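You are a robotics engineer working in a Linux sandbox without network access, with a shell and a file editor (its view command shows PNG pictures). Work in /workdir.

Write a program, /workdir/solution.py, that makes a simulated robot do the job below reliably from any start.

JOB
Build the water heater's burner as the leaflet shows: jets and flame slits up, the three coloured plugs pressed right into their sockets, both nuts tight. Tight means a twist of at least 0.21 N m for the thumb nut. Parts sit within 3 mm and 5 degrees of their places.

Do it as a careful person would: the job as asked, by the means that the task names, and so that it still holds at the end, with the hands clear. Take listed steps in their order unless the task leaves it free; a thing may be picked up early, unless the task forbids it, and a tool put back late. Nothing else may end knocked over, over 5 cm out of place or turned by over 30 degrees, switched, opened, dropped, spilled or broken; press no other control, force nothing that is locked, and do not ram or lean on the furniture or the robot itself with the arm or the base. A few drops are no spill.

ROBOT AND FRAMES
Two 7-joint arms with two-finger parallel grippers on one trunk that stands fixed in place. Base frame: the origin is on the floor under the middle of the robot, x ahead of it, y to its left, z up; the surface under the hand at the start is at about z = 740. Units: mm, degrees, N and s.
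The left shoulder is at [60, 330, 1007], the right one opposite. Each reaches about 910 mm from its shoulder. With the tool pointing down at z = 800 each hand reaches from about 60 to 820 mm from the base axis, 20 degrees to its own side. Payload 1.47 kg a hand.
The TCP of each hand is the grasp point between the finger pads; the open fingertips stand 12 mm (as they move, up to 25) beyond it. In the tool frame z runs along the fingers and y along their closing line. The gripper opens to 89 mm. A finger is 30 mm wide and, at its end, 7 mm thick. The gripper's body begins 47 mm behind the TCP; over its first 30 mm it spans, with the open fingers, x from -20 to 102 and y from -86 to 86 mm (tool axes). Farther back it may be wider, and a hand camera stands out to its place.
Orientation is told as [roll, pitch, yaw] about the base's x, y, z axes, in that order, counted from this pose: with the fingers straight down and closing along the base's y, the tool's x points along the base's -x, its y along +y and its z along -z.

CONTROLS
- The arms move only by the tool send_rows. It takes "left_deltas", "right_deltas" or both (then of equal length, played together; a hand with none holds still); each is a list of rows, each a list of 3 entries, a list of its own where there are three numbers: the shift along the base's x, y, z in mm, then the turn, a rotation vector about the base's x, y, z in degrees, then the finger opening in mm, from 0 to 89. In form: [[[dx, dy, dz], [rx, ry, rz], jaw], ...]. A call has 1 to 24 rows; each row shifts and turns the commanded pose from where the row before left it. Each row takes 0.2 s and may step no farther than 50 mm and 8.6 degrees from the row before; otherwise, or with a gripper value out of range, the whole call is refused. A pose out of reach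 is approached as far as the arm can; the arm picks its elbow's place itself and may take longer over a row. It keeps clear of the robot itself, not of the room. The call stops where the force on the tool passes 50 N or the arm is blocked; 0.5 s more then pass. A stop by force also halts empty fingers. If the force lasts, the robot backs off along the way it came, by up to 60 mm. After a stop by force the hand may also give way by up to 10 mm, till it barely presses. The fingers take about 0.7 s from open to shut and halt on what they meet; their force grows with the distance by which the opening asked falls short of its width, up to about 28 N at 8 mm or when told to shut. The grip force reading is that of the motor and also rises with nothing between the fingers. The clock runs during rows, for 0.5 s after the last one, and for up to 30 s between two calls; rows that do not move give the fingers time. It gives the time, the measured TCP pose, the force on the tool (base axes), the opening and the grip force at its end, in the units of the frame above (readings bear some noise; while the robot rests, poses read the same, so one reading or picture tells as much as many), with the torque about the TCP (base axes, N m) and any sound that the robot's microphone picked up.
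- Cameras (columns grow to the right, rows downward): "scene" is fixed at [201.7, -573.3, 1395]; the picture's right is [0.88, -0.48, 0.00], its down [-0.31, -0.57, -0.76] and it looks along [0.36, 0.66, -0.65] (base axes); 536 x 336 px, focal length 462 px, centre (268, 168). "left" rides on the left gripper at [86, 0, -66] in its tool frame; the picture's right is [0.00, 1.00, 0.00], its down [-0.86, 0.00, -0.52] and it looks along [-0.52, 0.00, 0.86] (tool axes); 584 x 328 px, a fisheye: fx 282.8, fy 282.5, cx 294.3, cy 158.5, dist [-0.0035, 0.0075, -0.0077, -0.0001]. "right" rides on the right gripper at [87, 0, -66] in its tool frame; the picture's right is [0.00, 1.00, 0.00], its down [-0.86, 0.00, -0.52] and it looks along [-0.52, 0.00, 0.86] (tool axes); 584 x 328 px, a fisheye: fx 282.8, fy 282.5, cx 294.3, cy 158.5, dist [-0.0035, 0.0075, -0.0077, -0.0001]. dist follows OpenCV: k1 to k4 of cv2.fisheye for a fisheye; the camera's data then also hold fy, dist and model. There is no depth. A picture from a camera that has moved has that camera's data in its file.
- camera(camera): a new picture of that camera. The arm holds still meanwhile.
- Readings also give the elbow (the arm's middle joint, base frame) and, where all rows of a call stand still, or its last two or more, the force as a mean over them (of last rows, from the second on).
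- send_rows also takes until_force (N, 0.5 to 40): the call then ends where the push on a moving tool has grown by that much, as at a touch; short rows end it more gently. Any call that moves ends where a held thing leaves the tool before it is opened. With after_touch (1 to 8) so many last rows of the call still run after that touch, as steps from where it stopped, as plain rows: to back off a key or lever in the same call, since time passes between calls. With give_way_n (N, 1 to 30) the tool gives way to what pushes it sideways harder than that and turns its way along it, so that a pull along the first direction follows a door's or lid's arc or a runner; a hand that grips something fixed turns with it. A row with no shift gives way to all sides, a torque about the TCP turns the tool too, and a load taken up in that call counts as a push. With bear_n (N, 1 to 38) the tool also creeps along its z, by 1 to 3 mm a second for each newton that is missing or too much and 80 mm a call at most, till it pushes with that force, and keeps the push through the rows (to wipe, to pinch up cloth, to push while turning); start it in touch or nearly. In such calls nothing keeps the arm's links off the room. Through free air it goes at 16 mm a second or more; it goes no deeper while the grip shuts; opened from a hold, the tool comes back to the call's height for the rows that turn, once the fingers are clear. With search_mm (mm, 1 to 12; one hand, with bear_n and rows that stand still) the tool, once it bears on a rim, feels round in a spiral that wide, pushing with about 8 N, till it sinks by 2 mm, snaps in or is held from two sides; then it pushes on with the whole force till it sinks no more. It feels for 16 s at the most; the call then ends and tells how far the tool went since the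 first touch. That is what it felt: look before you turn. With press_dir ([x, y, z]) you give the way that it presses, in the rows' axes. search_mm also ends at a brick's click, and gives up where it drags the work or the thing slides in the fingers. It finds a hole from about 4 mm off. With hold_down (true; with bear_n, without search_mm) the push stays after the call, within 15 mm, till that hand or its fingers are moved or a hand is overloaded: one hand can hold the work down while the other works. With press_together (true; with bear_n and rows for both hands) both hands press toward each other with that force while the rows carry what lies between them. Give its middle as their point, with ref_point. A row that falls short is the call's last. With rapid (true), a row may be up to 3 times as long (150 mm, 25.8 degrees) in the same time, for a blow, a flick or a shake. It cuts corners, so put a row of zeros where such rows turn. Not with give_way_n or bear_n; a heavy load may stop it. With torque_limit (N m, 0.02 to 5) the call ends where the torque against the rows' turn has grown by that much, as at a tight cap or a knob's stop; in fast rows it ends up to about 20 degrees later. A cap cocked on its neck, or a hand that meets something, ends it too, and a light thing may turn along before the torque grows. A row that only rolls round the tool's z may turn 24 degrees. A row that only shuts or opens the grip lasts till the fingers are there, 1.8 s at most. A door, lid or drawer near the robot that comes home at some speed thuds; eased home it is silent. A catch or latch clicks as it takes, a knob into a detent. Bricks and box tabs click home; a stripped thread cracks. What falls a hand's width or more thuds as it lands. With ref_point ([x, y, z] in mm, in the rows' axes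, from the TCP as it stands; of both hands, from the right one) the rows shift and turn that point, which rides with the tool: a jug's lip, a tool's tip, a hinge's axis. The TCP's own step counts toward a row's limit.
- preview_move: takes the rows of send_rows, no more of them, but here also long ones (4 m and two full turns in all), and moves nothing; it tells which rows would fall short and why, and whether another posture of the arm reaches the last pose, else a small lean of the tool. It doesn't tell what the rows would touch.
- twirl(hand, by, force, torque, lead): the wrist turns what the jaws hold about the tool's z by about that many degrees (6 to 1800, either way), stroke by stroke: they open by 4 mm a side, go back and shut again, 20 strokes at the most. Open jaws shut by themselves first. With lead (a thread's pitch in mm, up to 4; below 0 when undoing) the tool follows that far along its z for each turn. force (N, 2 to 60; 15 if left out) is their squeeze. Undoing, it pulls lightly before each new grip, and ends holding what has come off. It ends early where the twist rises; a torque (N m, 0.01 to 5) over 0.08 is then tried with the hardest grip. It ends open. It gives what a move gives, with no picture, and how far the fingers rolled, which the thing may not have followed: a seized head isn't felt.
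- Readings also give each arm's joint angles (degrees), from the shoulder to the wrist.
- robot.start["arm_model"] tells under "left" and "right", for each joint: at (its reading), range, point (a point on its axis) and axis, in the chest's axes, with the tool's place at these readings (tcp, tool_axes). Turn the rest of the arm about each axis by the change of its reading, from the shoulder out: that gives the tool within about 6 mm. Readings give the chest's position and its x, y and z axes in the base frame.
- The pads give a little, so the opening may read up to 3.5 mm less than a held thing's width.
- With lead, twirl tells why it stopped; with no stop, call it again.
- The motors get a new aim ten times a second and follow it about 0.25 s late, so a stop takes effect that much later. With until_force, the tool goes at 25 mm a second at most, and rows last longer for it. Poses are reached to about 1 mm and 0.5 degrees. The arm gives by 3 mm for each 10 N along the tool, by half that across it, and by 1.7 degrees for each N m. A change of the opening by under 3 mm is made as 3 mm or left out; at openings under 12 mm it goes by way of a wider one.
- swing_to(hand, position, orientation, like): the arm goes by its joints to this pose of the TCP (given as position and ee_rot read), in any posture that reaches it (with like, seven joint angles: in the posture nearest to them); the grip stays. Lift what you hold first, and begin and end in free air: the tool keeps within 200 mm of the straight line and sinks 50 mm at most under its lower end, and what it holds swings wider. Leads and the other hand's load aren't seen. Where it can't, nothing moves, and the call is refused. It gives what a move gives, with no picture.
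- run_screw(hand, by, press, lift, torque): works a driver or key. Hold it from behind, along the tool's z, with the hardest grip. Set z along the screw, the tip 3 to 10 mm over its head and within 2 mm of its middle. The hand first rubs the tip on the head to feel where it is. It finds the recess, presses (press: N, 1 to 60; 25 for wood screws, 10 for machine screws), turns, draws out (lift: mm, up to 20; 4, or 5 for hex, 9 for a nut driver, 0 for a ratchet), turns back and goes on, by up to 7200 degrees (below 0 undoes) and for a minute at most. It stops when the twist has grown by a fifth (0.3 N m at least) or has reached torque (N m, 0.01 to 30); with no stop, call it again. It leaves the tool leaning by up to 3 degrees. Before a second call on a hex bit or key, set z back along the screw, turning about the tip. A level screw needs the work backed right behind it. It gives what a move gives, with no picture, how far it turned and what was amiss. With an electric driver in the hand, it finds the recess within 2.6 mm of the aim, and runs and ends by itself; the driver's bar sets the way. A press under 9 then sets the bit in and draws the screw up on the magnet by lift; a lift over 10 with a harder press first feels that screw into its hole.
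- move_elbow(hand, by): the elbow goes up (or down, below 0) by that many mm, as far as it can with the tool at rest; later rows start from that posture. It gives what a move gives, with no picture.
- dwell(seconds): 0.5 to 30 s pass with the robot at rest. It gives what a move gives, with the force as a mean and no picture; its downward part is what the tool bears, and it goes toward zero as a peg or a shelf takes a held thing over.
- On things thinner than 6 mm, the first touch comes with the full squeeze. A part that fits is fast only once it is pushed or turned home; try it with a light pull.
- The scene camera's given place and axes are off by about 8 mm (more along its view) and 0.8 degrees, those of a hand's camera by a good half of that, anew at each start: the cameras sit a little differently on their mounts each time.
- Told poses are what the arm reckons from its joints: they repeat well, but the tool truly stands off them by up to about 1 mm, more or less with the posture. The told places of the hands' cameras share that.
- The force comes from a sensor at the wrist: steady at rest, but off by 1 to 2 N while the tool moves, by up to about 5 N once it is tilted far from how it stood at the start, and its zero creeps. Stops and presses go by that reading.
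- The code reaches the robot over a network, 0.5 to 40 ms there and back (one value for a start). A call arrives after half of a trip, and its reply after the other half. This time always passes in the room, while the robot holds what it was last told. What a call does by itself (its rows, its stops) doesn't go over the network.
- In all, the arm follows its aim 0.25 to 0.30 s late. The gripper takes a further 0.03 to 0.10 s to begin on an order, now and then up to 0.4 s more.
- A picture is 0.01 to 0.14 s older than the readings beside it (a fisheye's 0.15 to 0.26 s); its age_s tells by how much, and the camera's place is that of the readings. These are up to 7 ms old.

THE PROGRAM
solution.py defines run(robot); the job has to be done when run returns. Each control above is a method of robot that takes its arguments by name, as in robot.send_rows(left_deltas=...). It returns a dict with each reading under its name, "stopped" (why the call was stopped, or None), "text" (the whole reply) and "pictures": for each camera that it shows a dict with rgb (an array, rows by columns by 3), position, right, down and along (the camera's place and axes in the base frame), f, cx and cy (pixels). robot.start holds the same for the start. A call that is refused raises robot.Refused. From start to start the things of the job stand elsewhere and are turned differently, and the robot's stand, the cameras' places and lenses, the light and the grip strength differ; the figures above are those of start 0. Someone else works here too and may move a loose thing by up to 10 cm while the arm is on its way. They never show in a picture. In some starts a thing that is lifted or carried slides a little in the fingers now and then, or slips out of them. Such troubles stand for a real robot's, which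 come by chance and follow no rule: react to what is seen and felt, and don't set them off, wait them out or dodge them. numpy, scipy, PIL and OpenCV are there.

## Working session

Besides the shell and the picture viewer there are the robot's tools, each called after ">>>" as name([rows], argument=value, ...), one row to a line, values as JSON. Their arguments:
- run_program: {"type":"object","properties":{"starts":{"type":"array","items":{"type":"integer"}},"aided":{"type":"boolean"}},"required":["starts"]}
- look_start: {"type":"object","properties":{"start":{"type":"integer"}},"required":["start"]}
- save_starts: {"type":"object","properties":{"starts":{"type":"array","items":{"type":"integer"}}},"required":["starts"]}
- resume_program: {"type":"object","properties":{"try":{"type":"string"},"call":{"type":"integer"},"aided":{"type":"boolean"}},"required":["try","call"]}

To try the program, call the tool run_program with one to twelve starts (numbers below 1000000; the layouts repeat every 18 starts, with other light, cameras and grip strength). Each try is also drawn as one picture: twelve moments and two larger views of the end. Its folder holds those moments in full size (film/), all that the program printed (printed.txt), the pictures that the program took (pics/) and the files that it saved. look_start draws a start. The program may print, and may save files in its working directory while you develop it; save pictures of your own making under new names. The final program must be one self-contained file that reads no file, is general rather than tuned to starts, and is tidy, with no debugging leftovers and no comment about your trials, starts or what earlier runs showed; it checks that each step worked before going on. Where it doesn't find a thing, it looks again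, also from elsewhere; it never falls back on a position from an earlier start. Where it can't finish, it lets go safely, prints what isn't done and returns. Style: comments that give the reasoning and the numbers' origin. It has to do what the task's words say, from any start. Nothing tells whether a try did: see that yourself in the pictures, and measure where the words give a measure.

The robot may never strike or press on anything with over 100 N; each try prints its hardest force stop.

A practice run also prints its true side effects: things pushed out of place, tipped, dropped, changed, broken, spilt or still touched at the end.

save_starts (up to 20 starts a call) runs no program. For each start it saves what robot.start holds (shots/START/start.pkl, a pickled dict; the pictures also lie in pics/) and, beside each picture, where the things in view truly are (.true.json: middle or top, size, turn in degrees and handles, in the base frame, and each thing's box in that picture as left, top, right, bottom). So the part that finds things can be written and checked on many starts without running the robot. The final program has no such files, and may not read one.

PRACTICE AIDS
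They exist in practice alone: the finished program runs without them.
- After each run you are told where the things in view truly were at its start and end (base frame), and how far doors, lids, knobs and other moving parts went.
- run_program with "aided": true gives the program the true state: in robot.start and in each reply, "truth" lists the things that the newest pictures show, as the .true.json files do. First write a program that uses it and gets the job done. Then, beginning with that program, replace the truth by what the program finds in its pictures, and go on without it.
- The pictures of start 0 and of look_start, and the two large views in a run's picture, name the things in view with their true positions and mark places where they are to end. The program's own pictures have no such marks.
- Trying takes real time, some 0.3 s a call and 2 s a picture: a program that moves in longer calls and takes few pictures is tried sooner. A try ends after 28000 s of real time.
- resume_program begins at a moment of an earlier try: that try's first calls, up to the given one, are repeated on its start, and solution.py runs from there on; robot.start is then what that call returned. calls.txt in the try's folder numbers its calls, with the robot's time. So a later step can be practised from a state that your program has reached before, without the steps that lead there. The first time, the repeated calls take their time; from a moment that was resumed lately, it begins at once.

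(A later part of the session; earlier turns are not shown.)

```bash
cd /workdir && cat src/d_find.py src/e_map.py; cat dev/hook.py dev/sm.sh dev/tr.sh dev/lg.py dev/t_re.py; ls runs 2>/dev/null | tail -5; ls
```

```text
# ---------------------------------------------------------------------------------------------
# Finding things: outlines and colours are matched in a plan view, then checked in the pictures.
# ---------------------------------------------------------------------------------------------

# Middle and spread of each colour's tint (see View.tint), measured on the parts.
COLOURS = {"brass": ((0.35, -0.8, -0.2), (0.2, 0.25, 0.8)), "red": ((1.0, -0.13, -0.4), (0.3, 0.2, 0.6)),
           "blue": ((-0.27, 0.47, -0.4), (0.2, 0.17, 0.5)), "white": ((0.14, -0.1, 0.3), (0.09, 0.08, 0.3)),
           "dark": ((0.11, -0.05, -0.85), (0.1, 0.1, 0.4)), "table": ((0, 0, 0), (0.08, 0.06, 0.7)),
           "steel": ((0.16, -0.11, -0.4), (0.08, 0.06, 0.9)), "wood": ((0.33, -0.41, -0.1), (0.1, 0.12, 0.5)),
           "sky": ((-0.45, 0.38, -0.35), (0.2, 0.15, 0.5))}


def likeness(tint, colour):
    middle, spread = COLOURS[colour]
    return np.exp(-0.5 * np.sum(((tint - middle) / spread) ** 2, -1))


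class Kind:
    """A sort of thing. `rests` are the ways it can lie, each a pose over its spot on the table and
    the height of the outline that it shows from above; it is laid down in the first. `paint` gives points of known colour;
    `yaws` is the range of turns in which it looks different."""

    def __init__(self, name, shape, rests, paint, yaws=(0, 180)):
        self.name, self.shape, self.rests, self.paint, self.yaws = name, shape, rests, paint, yaws


def dots(a, b, count=9):
    return np.linspace(a, b, count)


def plug_kind(colour):
    paint = {colour: dots((0, 0, 4), (0, 0, 18)), "brass": dots((0, 0, -12), (0, 0, -4)),
             "table": box((0,), (-10, 10), (-14, -8, 30, 36, 42))}
    # It lies on its body, or tipped by 13 degrees over the body's shoulder, on the end of its tip.
    rests = [(shift(5.5) @ turn(1, 90 + tip) @ shift(-BODY, 0, -20.5), BODY + tip / 10) for tip in (0, 13)]
    return Kind(colour, PLUGS[colour], rests, paint, (0, 360))


LEAFLETS = Kind("leaflet", BOARD, [(shift(), 1)], {
    "white": dots((-205, 4, 6), (205, 4, 6), 40),
    "table": np.r_[dots((-200, -8, 0), (200, -8, 0)), box((-228, -218, 218, 228), (0, 4), (0,))]}, (-105, -75))
FRAMES = Kind("frame", FRAME, [(shift(), 49)], {
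    colour: circle(x, SOCKET_Y, SOCKET_TOP, 8, 8) for colour, (x, _) in SOCKETS.items()}, (0, 360))
MANIFOLDS = Kind("manifold", MANIFOLD, [(shift(), 18)], {"brass": dots((-90, 0, 18), (90, 0, 18), 40)})
BARS = Kind("bar", BAR, [(shift(), 55), (shift(z=8), 63)], {"steel": box(range(-50, 51, 5), (-4, 4), (55,))})
STRAPS = Kind("strap", STRAP, [(shift(), 9), (shift(z=12), 21)], {"dark": dots((-105, 0, 9), (105, 0, 9), 40)})
NUTS = Kind("nut", NUT, [(shift(), 14)], {"brass": circle(0, 0, 14, 9)}, (0, 1))
BLOCKS = Kind("block", Shape([box((-58, 58), (-20, 20), (0, 23))]), [(shift(), 23)],
              {"wood": box(range(-50, 51, 10), (-14, 14), (23,))})
RACKS = Kind("rack", Shape([box((-48, 48), (-40, 40), (0, 8))] + [box(xs, (-40, 40), (8, 22)) for xs in (
    (-48, -41), (-27, -7), (7, 27), (41, 48))]), [(shift(), 22)], {"wood": box((-17, 17), range(-35, 36, 7), (22,))})
RESTS = Kind("rest", Shape([box((-72, 72), (-8, 8), (0, 3))] + [box((s * 72, s * 88), (-20, 20), (0, 12)) for s in (-1, 1)]),
             [(shift(), 7)], {"wood": np.r_[dots((-65, 0, 3), (65, 0, 3)), box((-80, 80), (-15, 0, 15), (12,))]})
HOUSINGS = Kind("housing", Shape([rod(0, 0, 0, 106, 29)]), [(shift(), 106)], {"sky": circle(0, 0, 106, 22)}, (0, 1))
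PLUG_KINDS = {colour: plug_kind(colour) for colour in SOCKETS}

CELL = 2.0  # of a plan view; a pixel covers 1.5 mm from the survey's height
TOP = np.array([[320, -620], [960, 620]])  # the stretch of table that the hands reach


def plan_view(views, height, colours, area):
    """What the views agree on at one height: layers of edge direction and of each colour."""
    grid = np.stack(np.meshgrid(*map(np.arange, *area, (CELL, CELL)), [height], indexing="ij"), -1)[:, :, 0]
    layers = np.zeros(grid.shape[:2] + (2 + len(colours),), np.float32)
    total = np.full(grid.shape[:2], 0.02, np.float32)
    for view in views:
        eye = view.pose[:3, 3]
        reach = (eye[2] - height) * 1.3
        patch = tuple(slice(*np.clip((eye[i] + np.array([-reach, reach]) - area[0][i]) // CELL, 0, None).astype(int))
                      for i in (0, 1))
        if min(grid[patch].shape) < 3:
            continue
        pixels = view.project(grid[patch])
        # Steep views count most: they look past the neighbours.
        weight = view.covers(pixels) * np.exp(-3 * (norm(grid[patch][..., :2] - eye[:2]) / reach) ** 2)
        tone = sample(view.tone, pixels)
        gx, gy = np.gradient(tone, axis=(0, 1))
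        xx, yy, xy = np.sum(gx * gx, -1), np.sum(gy * gy, -1), np.sum(gx * gy, -1)
        tint = view.tint(255 * tone ** 2)
        strength = xx + yy + Edges.STEP ** 2
        layers[patch] += weight[..., None] * np.dstack(
            [(xx - yy) / strength, 2 * xy / strength] + [likeness(tint, colour) for colour in colours])
        total[patch] += weight
    return layers / total[..., None]


def likely_spots(kind, rest, level, views, area, count):
    """The best places of a thing in the plan view, as (score, pose)."""
    radius = norm(apply(rest, kind.shape.corners)[:, :2]).max()
    coarse = 1 if radius < 70 else 2  # big things need less detail
    layers = plan_view(views, TABLE + level, list(kind.paint), area)
    layers = cv2.blur(layers, (2 * coarse - 1,) * 2)[::coarse, ::coarse]
    cell, half = CELL * coarse, int(radius / CELL / coarse) + 2
    index = kind.shape.shown(apply(inv(rest), [0, 0, 5000]))
    index = index[abs(apply(rest, kind.shape.points[index])[:, 2] - level) < 8]
    best = np.full(layers.shape[:2], -1, np.float32)
    yaws = np.zeros_like(best)
    for yaw in np.arange(*kind.yaws, min(np.degrees(1.5 * cell / radius), 10)):
        pose = turn(2, yaw) @ rest
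        tx, ty = (kind.shape.tangents[index] @ pose[:2, :3].T).T
        share = kind.shape.lengths[index] / np.sum(kind.shape.lengths[index] * (tx ** 2 + ty ** 2))
        marks = [(kind.shape.points[index], share * value) for value in (ty ** 2 - tx ** 2, -2 * tx * ty)]
        marks += [(points, 0.7 / len(points) / len(kind.paint)) for points in kind.paint.values()]
        score = 0
        for layer, (points, value) in enumerate(marks):
            kernel = np.zeros((2 * half + 1,) * 2, np.float32)
            np.add.at(kernel, tuple((apply(pose, points)[:, :2] / cell + half).round().astype(int).T), value)
            score = score + cv2.filter2D(layers[..., layer], -1, kernel, borderType=cv2.BORDER_CONSTANT)
        yaws[score > best], best = yaw, np.maximum(best, score)
    peaks = np.argwhere(best == cv2.dilate(best, np.ones((9, 9), np.uint8)))
    peaks = peaks[np.argsort(-best[tuple(peaks.T)])[:count]]
    return [(best[i, j], shift(*(area[0] + cell * np.array([i, j])), TABLE) @ turn(2, yaws[i, j]) @ rest)
            for i, j in peaks]


def nearest(views, pose, count):
    return sorted(views, key=lambda view: norm(view.pose[:3, 3] - pose[:3, 3])
                  + 1000 * ~view.covers(view.project(pose[:3, 3])))[:count]


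class Thing:
    def __init__(self, shape, pose, kind=None):
        self.shape, self.pose, self.kind = shape, pose, kind

    def footprint(self):
        return cv2.convexHull(apply(self.pose, self.shape.corners)[:, :2].astype(np.float32))

    def overlaps(self, other):
        """Whether the two would have to stand in the same place."""
        a, b = self.footprint(), other.footprint()
        return cv2.intersectConvexConvex(a, b)[0] > 0.25 * min(cv2.contourArea(a), cv2.contourArea(b))


def colour_match(kind, pose, views):
    """How well the pictures show all of a thing's colours where they should be (0 to 1)."""
    product = 1.0
    for colour, points in kind.paint.items():
        pixels = [view.project(apply(pose, points)) for view in views]
        alike = [likeness(view.tint(sample(view.rgb, at[None])[0]), colour) * view.covers(at)
                 for view, at in zip(views, pixels)]
        product *= np.percentile(alike, 70, axis=0).mean()  # some views are blocked or dazzled
    return product ** (1 / len(kind.paint))


def find(kind, count, views, known=(), area=TOP):
    """Up to `count` things of a kind that are not among the known ones, the surest first."""
    tried = []
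    for rest, level in kind.rests:
        spots = [(score, pose) for score, pose in likely_spots(kind, rest, level, views, area, 30 * count)
                 if not any(Thing(kind.shape, pose).overlaps(other) for other in known)]
        for score, pose in spots[:2 * count + 3]:
            close = nearest(views, pose, 5)
            pose, match = fit(kind.shape, pose, close, widths=(3, 2, 1.3, 1))
            # From afar a part on its stand is hard to tell from one on the table, and is the likelier.
            belief = score * match * colour_match(kind, pose, close) * (1.3 if apply(rest, kind.shape.corners)[:, 2].min() > 4 else 1)
            tried.append((belief, Thing(kind.shape, pose, kind)))
    found = []
    for belief, thing in sorted(tried, key=lambda entry: -entry[0]):
        if belief > 0.2 and not any(thing.overlaps(other) for other in found):
            found.append(thing)
    return found[:count]


def spot_of(thing):
    """A lying thing's spot on the table: its pose with the way that it rests taken out."""
    spots = [thing.pose @ inv(rest) for rest, _ in thing.kind.rests]
    return min(spots, key=lambda spot: abs(spot[2, 3] - TABLE) + 50 * norm(spot[2, :2]) + 50 * (spot[2, 2] < 0))


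def look_closely(thing, views, others):
    """Fits a lying thing that may have rolled or tipped a little; returns its pose and the match."""
    spot = spot_of(thing)
    guesses = [spot @ shift(x, y) @ rest for rest, _ in thing.kind.rests for x in (0, -4, 4) for y in (0, -4, 4, -8, 8)]
    fits = [fit(thing.shape, guess, views, (3, 3, 0.7, 0, 0, 4), others=others, widths=(4, 2, 1.3, 1)) for guess in guesses]
    # Bare metal mirrors its surroundings, so colour only has a say.
    return max(((pose, match * (1 + colour_match(thing.kind, pose, views)) / 2) for pose, match in fits), key=lambda result: result[1])


# ---------------------------------------------------------------------------------------------
# Everything else on the table, as boxes to keep clear of.
# ---------------------------------------------------------------------------------------------

GRID, TALLEST = 3.0, 180.0  # the map's cell; apart from the leaflets, nothing is taller than the cruet's handle
COLUMNS = np.stack(np.meshgrid(*map(np.arange, *TOP, (GRID, GRID)), [TABLE], indexing="ij"), -1)[:, :, 0]
NEEDED = {FRAMES: 1, STRAPS: 1, MANIFOLDS: 1, NUTS: 2, BARS: 6, **dict.fromkeys(PLUG_KINDS.values(), 1)}
# What a raised part hides of its stand: a bar's share of its rack, and the strap's rest.
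STANDS = {BARS: Shape([box((-40, 40), (-17, 17), (0, 22))]), STRAPS: RESTS.shape}


def backdrop(view, leaflets):
    """Mask of the pixels that show the bare table or a leaflet's paper."""
    red, blue, light = np.moveaxis(view.tint(255 * view.tone ** 2), -1, 0)
    # Grey things are at least 0.15 warmer than the table, the blue filter housings 0.5 colder.
    mask = (red - blue < 0.09) & (red - blue > -0.25) & (abs(red + blue) < 0.15) & (light > -0.8)
    board = np.zeros(mask.shape, np.uint8)
    for leaflet in leaflets:
        face = np.linspace(dots((-208, 0, 1), (208, 0, 1), 30), dots((-208, 150, 265), (208, 150, 265), 30), 30)
        rim = np.r_[face[0], face[:, -1], face[-1, ::-1], face[::-1, 0]]
        if apply(inv(leaflet.pose), view.pose[:3, 3]) @ [0, -267, 150] > 0:  # seen from its front
            cv2.fillPoly(board, [view.project(apply(leaflet.pose, rim)).round().astype(np.int32)], 1)
    return (mask | (board > 0) & (abs(red - blue - 0.2) < 0.15) & (light > -0.4)) & view.free


def clutter(views, known):
    """Boxes round whatever hides the table and is not a known thing.

    A point is free if two cameras look through it at the backdrop; the rest counts as solid."""
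    masks = [backdrop(view, [t for t in known if t.kind is LEAFLETS]) for view in views]

    def solid(points):
        votes = 0
        for view, mask in zip(views, masks):
            column, row = np.clip(view.project(points).round(), 0, view.size - 1).astype(int).T
            votes = votes + mask[row, column]
        return votes < 2

    taken = solid(COLUMNS.reshape(-1, 3) + [0, 0, 3 * GRID]).reshape(COLUMNS.shape[:2]).astype(np.uint8)
    for thing in known:
        rim = ((thing.footprint()[:, 0] - TOP[0]) / GRID).round().astype(np.int32)[:, ::-1].copy()
        cv2.fillConvexPoly(taken, rim, 0)
        cv2.polylines(taken, [rim], True, 0, 7)  # and the shadow at its foot
    cells = np.argwhere(cv2.morphologyEx(taken, cv2.MORPH_OPEN, np.ones((4, 4), np.uint8)))
    points = COLUMNS[tuple(cells.T)]
    heights = np.max([level * solid(points + [0, 0, level]) for level in np.arange(TALLEST, 0, -3 * GRID)], 0)
    tiles = (cells // 15) @ [1000, 1]
    boxes = []
    for tile in np.unique(tiles):
        low, high = points[tiles == tile].min(0) - GRID, points[tiles == tile].max(0) + GRID
        top = TABLE + np.percentile(heights[tiles == tile], 80) + 3 * GRID
        boxes.append(box((low[0], high[0]), (low[1], high[1]), (TABLE, top)))
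    return [Thing(Shape(boxes, step=200.0), shift())] if boxes else []


def find_leaflets(views):
    leaflets = find(LEAFLETS, 3, views, area=TOP + [[250, -330], [50, 330]])
    for leaflet in leaflets:
        leaflet.shape = LEAFLET
    return leaflets


def take_stock(views, known, needed):
    """Everything on the table: the known things, the parts that were found, and the things to keep clear of."""
    things = list(known)
    for kind, count in [(HOUSINGS, 3), *needed.items(), (BLOCKS, 1)]:
        things += find(kind, count, views, things)
    parts = things[len(known):]
    for kind, count in ((RACKS, 2), (RESTS, 1)):
        things += find(kind, count, views, [t for t in things if t not in parts or t.kind not in STANDS])
    for thing in parts:
        if thing.kind in STANDS and thing.pose[2, 3] > TABLE + 4:
            things.append(Thing(STANDS[thing.kind], shift(z=TABLE - thing.pose[2, 3]) @ thing.pose))
    return things + clutter(views, things)
import pickle, time as _time
np.set_printoptions(precision=1, suppress=True, linewidth=200)
_LOG = []
_run, _fit = run, fit
class _Robot:
    def __init__(s, r): s.r, s.start, s.n, s.job = r, r.start, 0, None; s.Refused = r.Refused
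    def __getattr__(s, name):
        f = getattr(s.r, name)
        def call(**k):
            r = f(**k); s.n += 1
            if name == 'camera':
                s.truth = r.get('truth')
            else:
                a = k.get('hand') or ('left' if 'left_deltas' in k else 'right')
                o = {x: y for x, y in k.items() if 'deltas' not in x}
                rows = k.get(a + '_deltas', [])
                d = np.sum([x[0] for x in rows], 0) if rows else ''
                _T.write(f"  #{s.n} {a[0]} {name[:5]} n{len(rows)} d{d} j{rows[-1][2] if rows else ''} {o} -> p{np.array(r[a+'_position'])} F{np.array(r[a+'_ft_force'])} T{np.array(r[a+'_ft_torque']).round(2).tolist()} w{r[a+'_grip_width']} {(r['stopped'] or '').split('hand): ')[-1][:75]}{' q%s' % np.array(r[a+'_joint angles']).astype(int) if len(rows) > 14 or not rows else ''}\n")
                ex = [l for l in r['text'].split('\n') if not l.startswith(('left_', 'right_', 't:', 'chest', 'picture')) and 'joints allow' not in l and not l.startswith(('stops so far', 'stopped in'))]
                if ex: _T.write('      ' + ' | '.join(ex)[:600] + '\n')
            return r
        return call
_T = open('trace.txt', 'w', buffering=1)
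_print = print
def print(*a):
    if not str(a[0]).startswith('   '): _print(*a)
    _print(*a, *([f"v{_LOG[-1]['n']}"] if _LOG and str(a[0]).startswith('   ') and a[0][3] != '\n' else []), file=_T)
_look = Arm.look
def _look2(self):
    v = _look(self); v.n = self.robot.n
    v.pic = None
    if self.held is not None and self.robot.truth:
        tr = self.robot.truth; tr = tr['things'] if isinstance(tr, dict) else tr
        c = apply(self.tool @ self.held, [0, 0, 0])
        ts = [t for t in tr if t['name'].split()[-1] in ('bar', 'nut', 'strap', 'manifold', 'plug', 'nozzle') or t['name'] == 'flame probe']
        if ts:
            t = min(ts, key=lambda t: norm(np.array(t['centre']) - c - [0, 0, 15]))
            _T.write(f"  tru {t['name']} in tool {apply(inv(self.tool), t['centre'])} size {t.get('size')}\n")
    _LOG.append(dict(n=v.n, arm=self.name, rgb=v.rgb, told=v.told, focal=v.focal, centre=v.centre, dist=v.dist, tool=v.tool, w=v.opening, camera=v.camera.__dict__, truth=self.robot.truth, fits=[]))
    return v
Arm.look = _look2
def _name(shape):
    return next((k.name for k in NEEDED if k.shape is shape), None)
def fit(shape, pose, views, *a, **k):
    p, m = _fit(shape, pose, views, *a, **k)
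    import sys
    who = sys._getframe(1).f_code.co_name
    if who == 'inspect':
        f = _LOG[-1]['fits']
        if not f or f[0][4] < m: f[:] = [(who, _name(shape), pose, p, m)]
    elif who not in ('find', '<listcomp>', '<genexpr>', 'look_closely', 'pick'):
        d = inv(pose) @ p
        if who != 'check_load': _T.write(f"  fit {who} {_name(shape)} v{[v.n for v in views]} match {m:.2f} moved {(p-pose)[:3,3]} rot {rotvec(d)} at {p[:3,3]}\n")
        for l in _LOG:
            if l['n'] == views[0].n: l['fits'].append((who, _name(shape), pose, p, m))
    return p, m
_lc = look_closely
def look_closely(thing, views, others):
    p, m = _lc(thing, views, others); _LOG[-1]['fits'].append(('pick', thing.kind.name, thing.pose, p, m)); return p, m
def run(robot):
    t0 = _time.time()
    try: _run(_Robot(robot))
    except Exception as e:
        import traceback; print(repr(e), [f'{f.name}:{f.lineno}' for f in traceback.extract_tb(e.__traceback__)][2:])
    finally:
        for l in _LOG: l['rgb'] = cv2.imencode('.png', l['rgb'])[1]
        pickle.dump(_LOG, open('log.pkl', 'wb')); print('real s', round(_time.time() - t0))
#!/bin/bash
# sm.sh RUN [width] [skip regex]: summary lines of the trace
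for d in /workdir/runs/$1*; do echo "== $d"; grep -v '^  #\|^  fit\|^  tru\|^    \|^ *$' $d/trace.txt | grep -v "${3:-^XXX}" | sed "s/  */ /g; s/\[ /[/g; s/ \]/]/g; s/-0\. /0 /g; s/-0\.\]/0]/g; s/\. / /g; s/\.\]/]/g" | awk '/^ /{printf " |%s",$0;next}{printf "\n%s",$0}' | cut -c1-${2:-900}; echo; done
#!/bin/bash
# tr.sh RUN from to : compact trace
awk -v a="$2" -v b="${3:-99999}" '/^  #/{n=substr($1,2)+0} n>=a&&n<=b' /workdir/runs/$1*/trace.txt | grep -v ' n1 d\[0. 0. 0.\] j[0-9.]* {} ' | sed "s/send_ //; s/  */ /g; s/\[ /[/g; s/{} //; s/'//g; s/, press_dir: \[0, 0, -1\]//" | cut -c1-${4:-230}
exec(open('/workdir/dev/sv.py').read());exec(src('a','b','c','d','e','f','g','h'))
SH={k.name:k.shape for k in NEEDED}
def runlog(name):
    f=sorted(glob.glob(f'/workdir/runs/{name}*/log.pkl'))[-1];L=pickle.load(open(f,'rb'));V={};C={}
    for l in L:
        if l['arm'] not in C: C[l['arm']]=Camera();C[l['arm']].__dict__.update(l['camera'])
        p=dict(zip(("right","down","along","position"),l['told'][:3].T),f=l['focal'][0],fy=l['focal'][1],cx=l['centre'][0],cy=l['centre'][1],dist=l['dist'],rgb=cv2.imdecode(l['rgb'],1))
        v=View(p,C[l['arm']],l['tool'],l['w']);v.fits=l['fits'];v.truth=l['truth'];v.arm=l['arm'];v.n=l['n'];V[l['n']]=v
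    return V
def pic(v,sc=2,crop=None,fits=True):
    it=[(SH[n],p) for who,n,p0,p,m in v.fits if n and fits]
    im=draw(v,it,sc,crop);cv2.putText(im,str(v.n),(5,20),0,.6,(255,0,255),2);return im
if __name__=='__main__' and len(sys.argv)>2 and sys.argv[0].endswith('lg.py'):
    V=runlog(sys.argv[1]);ids=[int(i) for i in sys.argv[2:]];n=len(ids)
    show([pic(V[i],3 if n==1 else 2 if n<5 else 1,(92,0,492,328) if 1<n<5 else None) for i in ids],1 if n==1 else 2 if n<5 else 3,gamma=1)
exec(open('/workdir/dev/lg.py').read())
run,last=sys.argv[1],int(sys.argv[2])
V=runlog(run);views=[V[k] for k in sorted(V) if k<=last][-18:]
known=find_leaflets(views)
f=[p for k in sorted(V) if k<=last for who,n,p0,p,m in V[k].fits if n=='frame'][-1]
frame=Thing(FRAME,shift(*f[:2,3],TABLE)@turn(2,heading(f[:,0])),FRAMES)
nb=int(sys.argv[3])
built=[Thing(s.kind.shape,frame.pose@s.places[0],s.kind) for s in STEPS[:nb]]
needed={kind:count-sum(t.kind is kind for t in [frame,*built]) for kind,count in NEEDED.items()}
things=take_stock(views,[*known,frame,*built],{k:n for k,n in needed.items() if n})
print([(t.kind.name if t.kind else None,t.pose[:3,3].round().tolist()) for t in things])
show([plan_pic(things,1.0)],1,gamma=1)
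step=STEPS[nb]
for t in things:
    if t.kind is step.kind and t not in built:
        oth=[o for o in things if o is not t]
        print('picks',[(round(c,1),s) for c,s,g,p in options(GRASPS[t.kind],[t.pose],oth)][:8])
        print('places',[(round(c,1),s) for c,s,g,p in options(GRASPS[t.kind],[frame.pose@p for p in step.places],oth)][:8])
023_start5
023_start6
023_start7
023_start8
023_start9
dev
pics
runs
shots
solution.py
src
start0
```

```bash
cd /workdir && dev/sm.sh 023 700 held 2>&1 | head -150
```

```text
== /workdir/runs/023_start10

jet manifold | pick [0.6 0.3 0.4] 0.3 0.54 0.73 v93
jet manifold: there is no free way for the hand
Mishap('there is no free way for the hand') ['complete:1378', 'free_hands:1368', 'put_aside:1270', 'lay_down:1255', 'travel:1116', 'move:1091']
real s 310

== /workdir/runs/023_start11

jet manifold | pick [-0.6 0.1 -0.1] 0.1 0.54 0.72 v90 | SLID [0.1 -0.4 -7] 1.7 0.43 0.6 v96 | touch -3.4 v102 | height -5.0 v102 | confirm [1 -0.4 -1.1] [-0.2 -1.3 0] 0.66 v114
white plug | pick [0.4 -0.8 -0.3] 1.0 0.5 0.62 v121
white plug: the arm cannot reach its work | survey 2 [0.5 0.2] 0.53 v197 | stock [('white', [403, 175, 748])] v197
white plug: the arm cannot reach its work | survey 2 [-0.2 0] 0.57 v259 | stock [('white', [403, 175, 748])] v259
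white plug: the arm cannot reach its work | survey 2 [-0.1 -0.2] 0.56 v321 | stock [('white', [403, 175, 748])] v321
Mishap('gave up') ['complete:1380']
real s 762

== /workdir/runs/023_start4

jet manifold | pick [0.4 -0.3 -0.4] 0.2 0.48 0.63 v90 | touch 1.2 v102 | height 1.2 v102 | confirm [-0.5 0.5 -0.8] [0.5 1.5 0.5] 0.63 v111
white plug | pick [-1.3 -0.9 0] 0.7 0.48 0.62 v117 | pick [-2.9 0.3 0] 0.5 0.5 0.61 v137 | touch 8.8 v149 | height 0.1 v149 | confirm [0.7 0.1 0.3] [0.7 -0.1 -0.1] 0.42 v166
blue plug | pick [0 -1.1 -0.1] 0.3 0.54 0.56 v172 | pick [-3 0.7 -0.4] 1.0 0.47 0.63 v192 | touch 5.3 v205 | height -3.0 v205 | confirm [0.3 -0.5 0.3] [1.1 1.3 -0.2] 0.59 v230
red plug | pick [-0.8 -0.4 0.1] 0.0 0.39 0.59 v236 | touch 8.2 v248 | height -2.4 v248 | confirm [0.4 -0.4 0.2] [1.2 0.9 -0.2] 0.58 v272
bar 1 | pick [0.3 -1.3 0.4] 0.1 0.5 0.62 v280 | touch 0.5 v292 | height 0.5 v292 | confirm [-0.8 -0.1 -1.4] [-0.4 0.3 -0.1] 0.71 v306
bar 2 | pick [0.7 -1.4 0.8] 0.2 0.47 0.64 v312 | touch 0.2 v324 | height 0.2 v324 | confirm [-0.2 0 0.2] [0.4 0.4 0] 0.73 v336
bar 3 | pick [0.1 1.5 0.5] 0.0 0.4 0.55 v344 | touch -0.8 v356 | height -0.8 v356 | confirm [-0.2 0 4.7] [-1 0.1 0.1] 0.76 v366
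bar 4 | pick [-1.1 -0.9 0.2] 0.3 0.39 0.63 v372 | touch -0.7 v384 | height -0.8 v384 | confirm [-0.6 0.3 3.8] [-0.7 0.4 0] 0.78 v397
bar 5 | pick [-0.3 -0.9 0.1] 0.3 0.39 0.53 v403 | touch 1.0 v415 | height 0.8 v415 | confirm [-0.6 0.9 2.2] [0.7 0.6 0.1] 0.75 v428
bar 6 | pick [-0.4 -1.1 -0.5] 0.2 0.45 0.59 v434 | touch 1.1 v446 | height 0.9 v446 | confirm [-0.7 1.4 2] [0.6 0.6 0.1] 0.67 v460
clamp strap | pick [-0.9 0 -0.3] 0.0 0.52 0.57 v467 | pick [2.3 -1.4 1.6] 0.1 0.55 0.64 v488 | touch 0.2 v500 | height 0.2 v500 | confirm [0.2 0.5 1.3] [-0.2 0 -0.2] 0.64 v511
thumb nut 1 | pick [0 -0.8 0.9] 0.0 0.7 0.76 v517 | touch 6.6 v529 | height 1.9 v529 | confirm [-0.6 -0.2 2.1] [-0.1 -0.1 0] 0.75 v543
thumb nut 2 | pick [-0.6 0.5 0.5] 0.6 0.67 0.72 v551 | survey 1 [1.1 1.7] 0.44 v615 | stock [('nut', [619, -3, 740])] v615 | pick [-0.6 0.1 0.1] 0.3 0.66 0.72 v624 | touch 4.9 v636 | height -1.5 v636 | confirm [0.3 -0.1 0.9] [0.3 -0.6 0.1] 0.66 v648
real s 1072

== /workdir/runs/023_start5

jet manifold | pick [1.1 0.7 -0.9] 0.0 0.55 0.57 v92 | touch 0.3 v104 | height 0.2 v104 | confirm [-0.7 -0.1 -0.5] [-0.2 0.9 0.1] 0.67 v113
white plug | pick [0.4 0.7 0] 0.8 0.61 0.7 v119 | pick [-3 -3 0] 3.4 0.26 0.38 v138 | touch 5.3 v151 | height 0.1 v151 | confirm [0.2 0.1 0.5] [-0.3 0.9 -0.1] 0.58 v168
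blue plug | pick [1.3 1.3 0] 0.9 0.41 0.59 v176 | touch 5.3 v188 | height -0.0 v188 | confirm [0.4 0 -0.4] [-0.1 0.6 0] 0.59 v217
red plug | pick [1 0 0.2] 1.8 0.5 0.68 v228 | touch 7.8 v240 | height -1.0 v240 | confirm [0.6 -0.7 0] [-0.2 0.9 -0.1] 0.61 v265
bar 1 | pick [0.6 -0.2 -0.4] 0.2 0.38 0.46 v273 | touch 3.8 v285 | height 3.8 v285 | confirm [0.7 0.3 -1.2] [-0.2 -1.1 -0.5] 0.57 v296
bar 2 | pick [0.4 -0.7 -0.2] 0.3 0.48 0.67 v305 | touch 0.0 v317 | height -0.1 v317 | confirm [0.6 -0.6 -1.1] [-0.6 -1.1 -0.2] 0.71 v325
bar 3 | pick [0.6 0.5 -0.5] 0.2 0.37 0.45 v332 | touch -0.1 v344 | height -0.1 v344 | confirm [-0.2 -1.3 -0.9] [-0.5 -0.2 0.5] 0.57 v359
bar 4 | pick [0.6 0.1 -0.2] 0.1 0.4 0.63 v366 | touch 0.4 v378 | height 0.1 v378 | confirm [-0.3 0.5 1.5] [0.5 0.5 -0.7] 0.73 v389
bar 5 | pick [0.2 0.2 -0.3] 0.1 0.42 0.68 v395 | touch 2.6 v407 | height 2.6 v407 | confirm [-0.3 0.9 1.4] [0.4 0.4 -0.7] 0.78 v421
bar 6 | pick [0.7 0.1 -0.1] 0.0 0.4 0.64 v427 | touch -0.3 v439 | height -0.3 v439 | confirm [-0.4 1.1 1.7] [0.4 0.3 -0.4] 0.76 v448
clamp strap | pick [1.3 0.6 -0.8] 0.0 0.56 0.58 v455 | touch 0.8 v467 | height 0.6 v467 | confirm [-0.8 -0.4 0.3] [-0.3 1.1 0.4] 0.68 v476
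thumb nut 1 | pick [0.5 0 -0.2] 0.7 0.6 0.66 v484 | touch 9.0 v496 | touch 12.3 v496 | touch 8.6 v496 | height 4.5 v496 | confirm [-0.8 -0.5 1.8] [0 0 0] 0.73 v521
thumb nut 2 | pick [0.5 -0.2 -0.3] 0.1 0.61 0.68 v527 | pick [1.2 -0.4 0.4] 0.5 0.53 0.59 v546 | touch 6.8 v558 | height -0.1 v558 | confirm [0.1 -0.3 0.7] [0.4 0.6 -0.1] 0.62 v575
Mishap('the arm cannot be drawn back') ['free_hands:1369', 'retreat:1110', 'park:1100']
real s 1018

== /workdir/runs/023_start6

jet manifold | pick [0.1 -0.7 -0.3] 0.1 0.41 0.57 v93 | touch 1.6 v106 | height 1.6 v106 | confirm [-0.2 -1.3 -0.3] [-1 1 0.1] 0.59 v112
white plug | pick [0 0.4 0.3] 0.1 0.54 0.7 v120 | touch 12.6 v133 | touch 13.6 v133 | touch 13.8 v133 | touch 12.1 v133 | touch 5.3 v133 | height -0.3 v133 | confirm [-0.6 0.2 0.1] [0.3 0.2 0] 0.58 v179
blue plug | pick [-0.1 0.2 -0.3] 0.3 0.41 0.62 v186 | touch 4.8 v199 | height -1.6 v199 | confirm [0.3 -0.5 -0.2] [-0.3 -0.1 0] 0.58 v225
red plug | pick [0.8 0.7 -4.1] 13.0 0.55 0.69 v231 | pick [4.9 2.7 -0.3] 0.3 0.46 0.65 v251 | touch 12.2 v264 | touch 12.9 v264 | touch 13.2 v264 | touch 7.6 v264 | height 2.1 v264 | confirm [0.5 0.3 -0.2] [0.6 -0.2 0] 0.58 v337
bar 1 | pick [0.3 -0.1 0.2] 0.2 0.52 0.59 v346 | touch -0.1 v359 | height -0.1 v359 | confirm [0.6 0.5 1.4] [0.6 -0.4 0.3] 0.51 v371
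bar 2 | pick [0.4 0 0.3] 0.3 0.54 0.6 v378 | touch 0.7 v391 | height 0.7 v391 | confirm [0.5 0.4 3.7] [0.4 0.3 0.1] 0.55 v402
bar 3 | pick [-1.9 0.4 0.1] 0.5 0.47 0.69 v410 | touch -0.6 v422 | height -0.6 v422 | confirm [0.6 0.1 1.5] [0.2 -0.5 0.1] 0.74 v435
bar 4 | pick [-0.2 -0.1 0.1] 0.5 0.42 0.45 v442 | touch 0.2 v454 | height 0.0 v454 | confirm [1.2 0 1.8] [-0.1 -0.9 -0.5] 0.61 v467
bar 5 | pick [0.3 -0.6 0.2] 0.5 0.4 0.4 v473 | touch -0.0 v485 | height -0.0 v485 | confirm [1.7 0.3 2.4] [0.2 -0.7 -0.1] 0.6 v498
bar 6 | pick [-0.3 0.7 0.7] 0.2 0.33 0.37 v504 | touch 0.5 v516 | height 0.5 v516 | confirm [1 0.6 2] [0.5 -0.6 -0.1] 0.59 v531
clamp strap | pick [0.1 0.6 -0.5] 0.0 0.41 0.53 v537 | touch -1.0 v549 | height -1.0 v549 | confirm [-0.7 0.1 0.2] [-0.4 -0.1 0.1] 0.53 v562
thumb nut 1 | pick [0.3 -0.2 -0.1] 0.3 0.51 0.6 v568 | touch 6.5 v580 | height -0.7 v580 | confirm [0 0.7 0.3] [0.9 0.2 -0.1] 0.54 v593
thumb nut 2 | pick [0.1 -0.7 0.3] 0.2 0.56 0.66 v599 | touch 7.0 v611 | height 1.6 v611 | confirm [0.2 -1 1.3] [0.4 -0.1 0] 0.7 v627
real s 1064

== /workdir/runs/023_start7

jet manifold | pick [-0.3 -0.3 0.1] 0.3 0.49 0.64 v93 | touch -0.7 v106 | height -1.1 v106 | confirm [-0.1 0 -0.3] [-0.9 1.1 0.1] 0.67 v115
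white plug | pick [-0.7 -0.3 0.1] 0.7 0.52 0.71 v123 | touch 12.6 v136 | touch 13.7 v136 | touch 14.4 v136 | touch 14.3 v136 | touch 12.7 v136 | touch 5.3 v136 | height 0.0 v136 | confirm [-0.7 1.6 0.9] [-0.3 -0.3 -0.1] 0.57 v184
blue plug | pick [-0.8 0.6 -1.2] 0.0 0.55 0.58 v190 | pick [0.8 -5.2 -0.1] 0.3 0.43 0.64 v211 | touch 5.2 v224 | height -3.3 v224 | confirm [-0.4 0.4 0.2] [0.7 0.8 0] 0.53 v248
red plug | pick [-0.4 0.1 -1.4] 0.3 0.55 0.61 v257
red plug: the fingers did not close on the part | survey 2 [1.2 0.2] 0.62 v318 | stock [('red', [612, -248, 748])] v318 | pick [-0.2 0.5 -0.9] 0.2 0.51 0.55 v326
red plug: the fingers did not close on the part | survey 2 [-0.1 -0.1] 0.56 v387 | stock [('red', [609, -250, 752])] v387
red plug: there is no way to take the part | survey 2 [0 0.1] 0.58 v443 | stock [('red', [609, -250, 748])] v443
Mishap('gave up') ['complete:1380']
real s 824

== /workdir/runs/023_start8

jet manifold | pick [-0.3 -0.3 -0.6] 0.1 0.54 0.68 v92 | touch -0.0 v104 | height -0.0 v104 | confirm [-0.1 0.5 -0.3] [0.9 -0.9 0.1] 0.69 v113
white plug | pick [-0.1 0.4 -0.1] 1.5 0.52 0.59 v121
white plug: the arm cannot reach its work | survey 2 [0.2 0.8] 0.53 v195 | stock [('white', [371, 110, 748])] v195
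white plug: the arm cannot reach its work | survey 2 [0 0] 0.59 v257 | stock [('white', [371, 109, 748])] v257
white plug: the arm cannot reach its work | survey 2 [-0.1 0.1] 0.56 v319 | stock [('white', [371, 110, 748])] v319
Mishap('gave up') ['complete:1380']
real s 748

== /workdir/runs/023_start9

jet manifold | pick [-0.1 -1.3 0.3] 0.2 0.53 0.69 v92 | touch -1.1 v105 | height -1.5 v105 | confirm [-0.5 0.8 0.6] [0.5 0 -0.2] 0.64 v113
white plug | pick [-1.9 -0.3 -4.3] 13.2 0.41 0.71 v119 | touch 12.9 v132 | touch 13.9 v132 | touch 14.6 v132 | touch 15.0 v132 | touch 5.4 v132 | height -0.3 v132 | confirm [-0.3 0.7 0.5] [-0.2 0.3 0.1] 0.58 v176
blue plug | pick [-1.1 -1.2 0.3] 0.3 0.46 0.56 v183
blue plug: the fingers did not close on the part | survey 2 [-0.1 -0.1] 0.56 v246 | stock [('blue', [641, -248, 748])] v246 | pick [-0.8 -1 0.3] 0.6 0.47 0.6 v253 | pick [0.9 -0.6 -0.3] 0.2 0.5 0.67 v275 | touch 5.2 v288 | height -2.5 v288 | confirm [0.5 0.7 0.1] [0.7 0 0] 0.56 v316
red plug | pick [-1.7 -1.2 -0.7] 0.5 0.44 0.58 v325 | pick [6.5 -4.5 -0.1] 2.6 0.17 0.33 v347
red plug: the red is not where it was | survey 2 [1.5 1.4] 0.57 v404 | stock [('red', [426, -320, 748])] v404 | pick [-1.8 -0.9 -0.1] 1.4 0.44 0.68 v412 | touch 7.4 v424 | height -0.2 v424 | confirm [-0.1 0.3 -0.1] [0.2 0.9 0] 0.58 v455
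bar 1 | pick [-0.7 -2.4 0.7] 0.6 0.5 0.71 v462 | touch 5.3 v474 | height -0.9 v474 | confirm [0.6 0.5 1.4] [0.6 -0.4 -0.2] 0.64 v492
bar 2 | pick [-0.3 -1.1 -0.5] 0.3 0.51 0.62 v498 | touch -1.4 v510 | height -1.4 v510 | confirm [0.9 0.3 1.7] [0.3 -0.4 0.3] 0.71 v522
bar 3 | pick [-0.2 -1.1 0.4] 0.1 0.48 0.6 v528
bar 3: there is no free way for the hand | survey 1 [1.2 2.3] 0.51 v600 | stock [('bar', [596, -317, 748]), ('bar', [593, -350, 748]), ('bar', [590, -384, 748]), ('bar', [422, 120, 740])] v600 | pick [-0.2 1.3 -0.8] 0.5 0.41 0.58 v609 | touch -0.0 v621 | height -0.2 v621 | confirm [0.6 0.2 0.8] [0.6 -0.6 0] 0.67 v632
bar 4 | pick [-1.9 2.3 -6.3] 0.0 0.33 0.33 v641 | touch -0.2 v653 | height -7.3 v653 | confirm [0.6 0.4 1.5] [0.8 -0.5 -0.3] 0.74 v667
bar 5 | pick [-1.1 0.6 0.5] 0.1 0.37 0.64 v673 | touch 0.4 v685 | height 0.3 v685 | confirm [0.2 -0.1 0.8] [0.6 -0.1 -0.5] 0.72 v695
bar 6 | pick [-1.6 0.2 0.4] 0.4 0.34 0.63 v701 | touch 0.1 v713 | height 0.1 v713 | confirm [0.5 0.4 1.3] [1 -0.2 -0.3] 0.71 v727
clamp strap | pick [-0.7 -2.6 1] 0.4 0.6 0.66 v733 | touch 0.5 v745 | height 0.5 v745 | confirm [-0.8 -0.4 1] [-0.3 0.2 0.2] 0.67 v759
thumb nut 1 | pick [0.2 -0.6 -0.1] 1.1 0.58 0.69 v766 | touch 6.9 v778 | height 2.4 v778 | confirm [-0.3 0.7 2.3] [-0.1 -0.3 -0.1] 0.72 v791
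thumb nut 2
thumb nut 2: the arm cannot be drawn back
Mishap('the arm cannot be drawn back') ['complete:1378', 'free_hands:1369', 'retreat:1110', 'park:1100']
real s 1230
```

```bash
cd /workdir && export OPENBLAS_NUM_THREADS=1 && dev/tr.sh 023_start7 250 263; dev/tr.sh 023_start7 320 332; dev/tr.sh 023_start9 178 190; python3 dev/lg.py 023_start7 254 257 323 326
```

```text
 #250 l n4 d[-26.7 73. 29.8] j22.8 -> p[280.1 519.7 1099.2] F[-0.1 0.2 0.1] T[-0.04, -0.01, 0.02] w22.9 
 #251 r n24 d[365.5 300.7 -240.5] j81.0 -> p[647.5 -217.7 861.8] F[0.4 -0.2 0.7] T[0.03, 0.09, -0.02] w80.7 q[-4 36 27 87 -33 68 -60]
 #252 r n1 d[32.4 -12.9 -1.1] j81.0 -> p[679.9 -230.2 860.4] F[0.1 -0.1 0.1] T[0.02, 0.05, 0.0] w80.7 
 #255 r n3 d[-54.8 -4.4 -43.6] j81.0 -> p[625.2 -234.8 817.9] F[0.2 0.4 0.6] T[-0.04, 0.07, -0.02] w80.7 
 pick [-0.4 0.1 -1.4] 0.3 0.55 0.61 v257
 #258 r n1 d[-0.3 0.2 -20.4] j81.0 -> p[624.3 -234.5 795.6] F[0.1 -0.1 0.3] T[0.01, 0.06, -0.02] w80.7 
 #259 r n10 d[-0.6 -0.1 -28.8] j81.0 {until_force: 5} -> p[623.6 -234.1 767.2] F[0.2 0. 0.3] T[0.0, 0.06, -0.02] w80.7 
 #260 r n3 d[0. 0. 0.] j0.0 -> p[623.5 -233.2 771.7] F[-3. 0.9 9.5] T[-0.17, 0.22, -0.11] w22.9 
 #261 r n3 d[0. 0. 0.] j66.0 -> p[623.2 -233.4 771.6] F[0.1 0.1 0.3] T[-0.03, 0.06, -0.02] w65.9 
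red plug: the fingers did not close on the part
 #262 r n24 d[-270.4 -157.4 305.7] j66.0 -> p[352.6 -392.1 1074.2] F[0.1 0. 0.3] T[-0.01, 0.03, -0.01] w65.9 q[-29 -36 12 130 6 84 8]
 #263 r n6 d[-72.6 -127.9 25.8] j66.0 -> p[280.8 -520.2 1099.4] F[0.3 0.2 0.2] T[-0.03, 0.07, -0.02] w65.9 
 #320 r n24 d[366.2 299.1 -239.1] j81.0 -> p[647.4 -221.6 861.2] F[0.4 0.3 0.5] T[-0.03, 0.09, -0.03] w80.7 q[-3 36 26 87 -35 68 -58]
 #321 r n1 d[35. -11.8 -0.3] j81.0 -> p[682.6 -234.2 859.8] F[0.1 0.1 0.7] T[-0.01, 0.05, -0.02] w80.7 
 #324 r n3 d[-54.5 -3.3 -44.8] j81.0 -> p[627.4 -235.8 815. ] F[0.4 -0.1 0.3] T[0.01, 0.1, -0.03] w80.7 
 pick [-0.2 0.5 -0.9] 0.2 0.51 0.55 v326
 #327 r n1 d[-0.3 0.3 -19.1] j81.0 -> p[627.3 -236. 796.5] F[0.7 0.1 0.7] T[0.01, 0.13, -0.04] w80.7 
 #328 r n11 d[-0.1 0.2 -30.6] j81.0 {until_force: 5} -> p[627.3 -235.4 764.7] F[0.5 0.2 0.6] T[-0.01, 0.11, -0.03] w80.7 
 #329 r n3 d[0. 0. 0.] j0.0 -> p[627.6 -235. 768.4] F[-0.9 -0.2 6.8] T[-0.09, 0.27, -0.04] w45.1 
 #330 r n3 d[0. 0. 0.] j66.0 -> p[627.4 -235.2 768.5] F[0.4 0. 0.6] T[0.02, 0.09, -0.02] w65.9 
red plug: the fingers did not close on the part
 #331 r n24 d[-263.2 -146.6 297.4] j66.0 -> p[362.8 -383.1 1064. ] F[0.6 0.2 0.7] T[-0.03, 0.11, -0.02] w65.9 q[-26 -35 13 132 5 81 5]
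 #332 r n7 d[-82.8 -136.9 36. ] j66.0 -> p[279.6 -520.5 1099.3] F[0.6 0.2 0.6] T[-0.02, 0.09, -0.01] w65.9 
 #178 r n5 d[14.6 -41. -24.8] j31.0 -> p[633.4 -304.2 870.9] F[0.6 0.7 -1.2] T[-0.1, 0.14, 0.02] w30.8 
 #181 r n5 d[16.3 52.7 -50.6] j31.0 -> p[650.1 -250.9 820.9] F[0.7 1.3 -1.3] T[-0.18, 0.15, 0.06] w30.8 
 pick [-1.1 -1.2 0.3] 0.3 0.46 0.56 v183
 #184 r n1 d[-1.6 -3.2 -19.9] j31.0 -> p[647.9 -254.4 800.2] F[0.4 0.8 -1. ] T[-0.12, 0.1, 0.03] w30.8 
 #185 r n10 d[-0.6 -2.6 -29.2] j31.0 {until_force: 5} -> p[647.7 -257.6 771.6] F[0.6 0.9 -0.8] T[-0.11, 0.12, 0.04] w30.8 
 #186 r n3 d[0. 0. 0.] j0.0 -> p[650.4 -257.4 776.5] F[1.6 1.1 5.4] T[-0.09, 0.16, 0.02] w0.0 
 #187 r n3 d[0. 0. 0.] j21.0 -> p[650.5 -257.3 776.9] F[0.6 0.7 -1. ] T[-0.09, 0.12, 0.02] w20.6 
blue plug: the fingers did not close on the part
 #188 r n15 d[-370.5 -262.7 323.1] j21.0 -> p[277.3 -520. 1094.3] F[0.1 0.6 -0.4] T[-0.09, 0.02, 0.0] w20.6 q[-7 -40 -21 127 -13 90 15]
 #189 r n5 d[0.1 0.1 50. ] j21.0 {until_force: 15} -> p[277. -520.6 1144.5] F[0.2 0.3 -0.3] T[-0.03, 0.03, 0.0] w20.6 
 #190 r n2 d[3. 0.6 -44.5] j21.0 -> p[279.8 -519.6 1099.8] F[0.1 0.4 -0.1] T[-0.07, 0.02, 0.01] w20.6 
```

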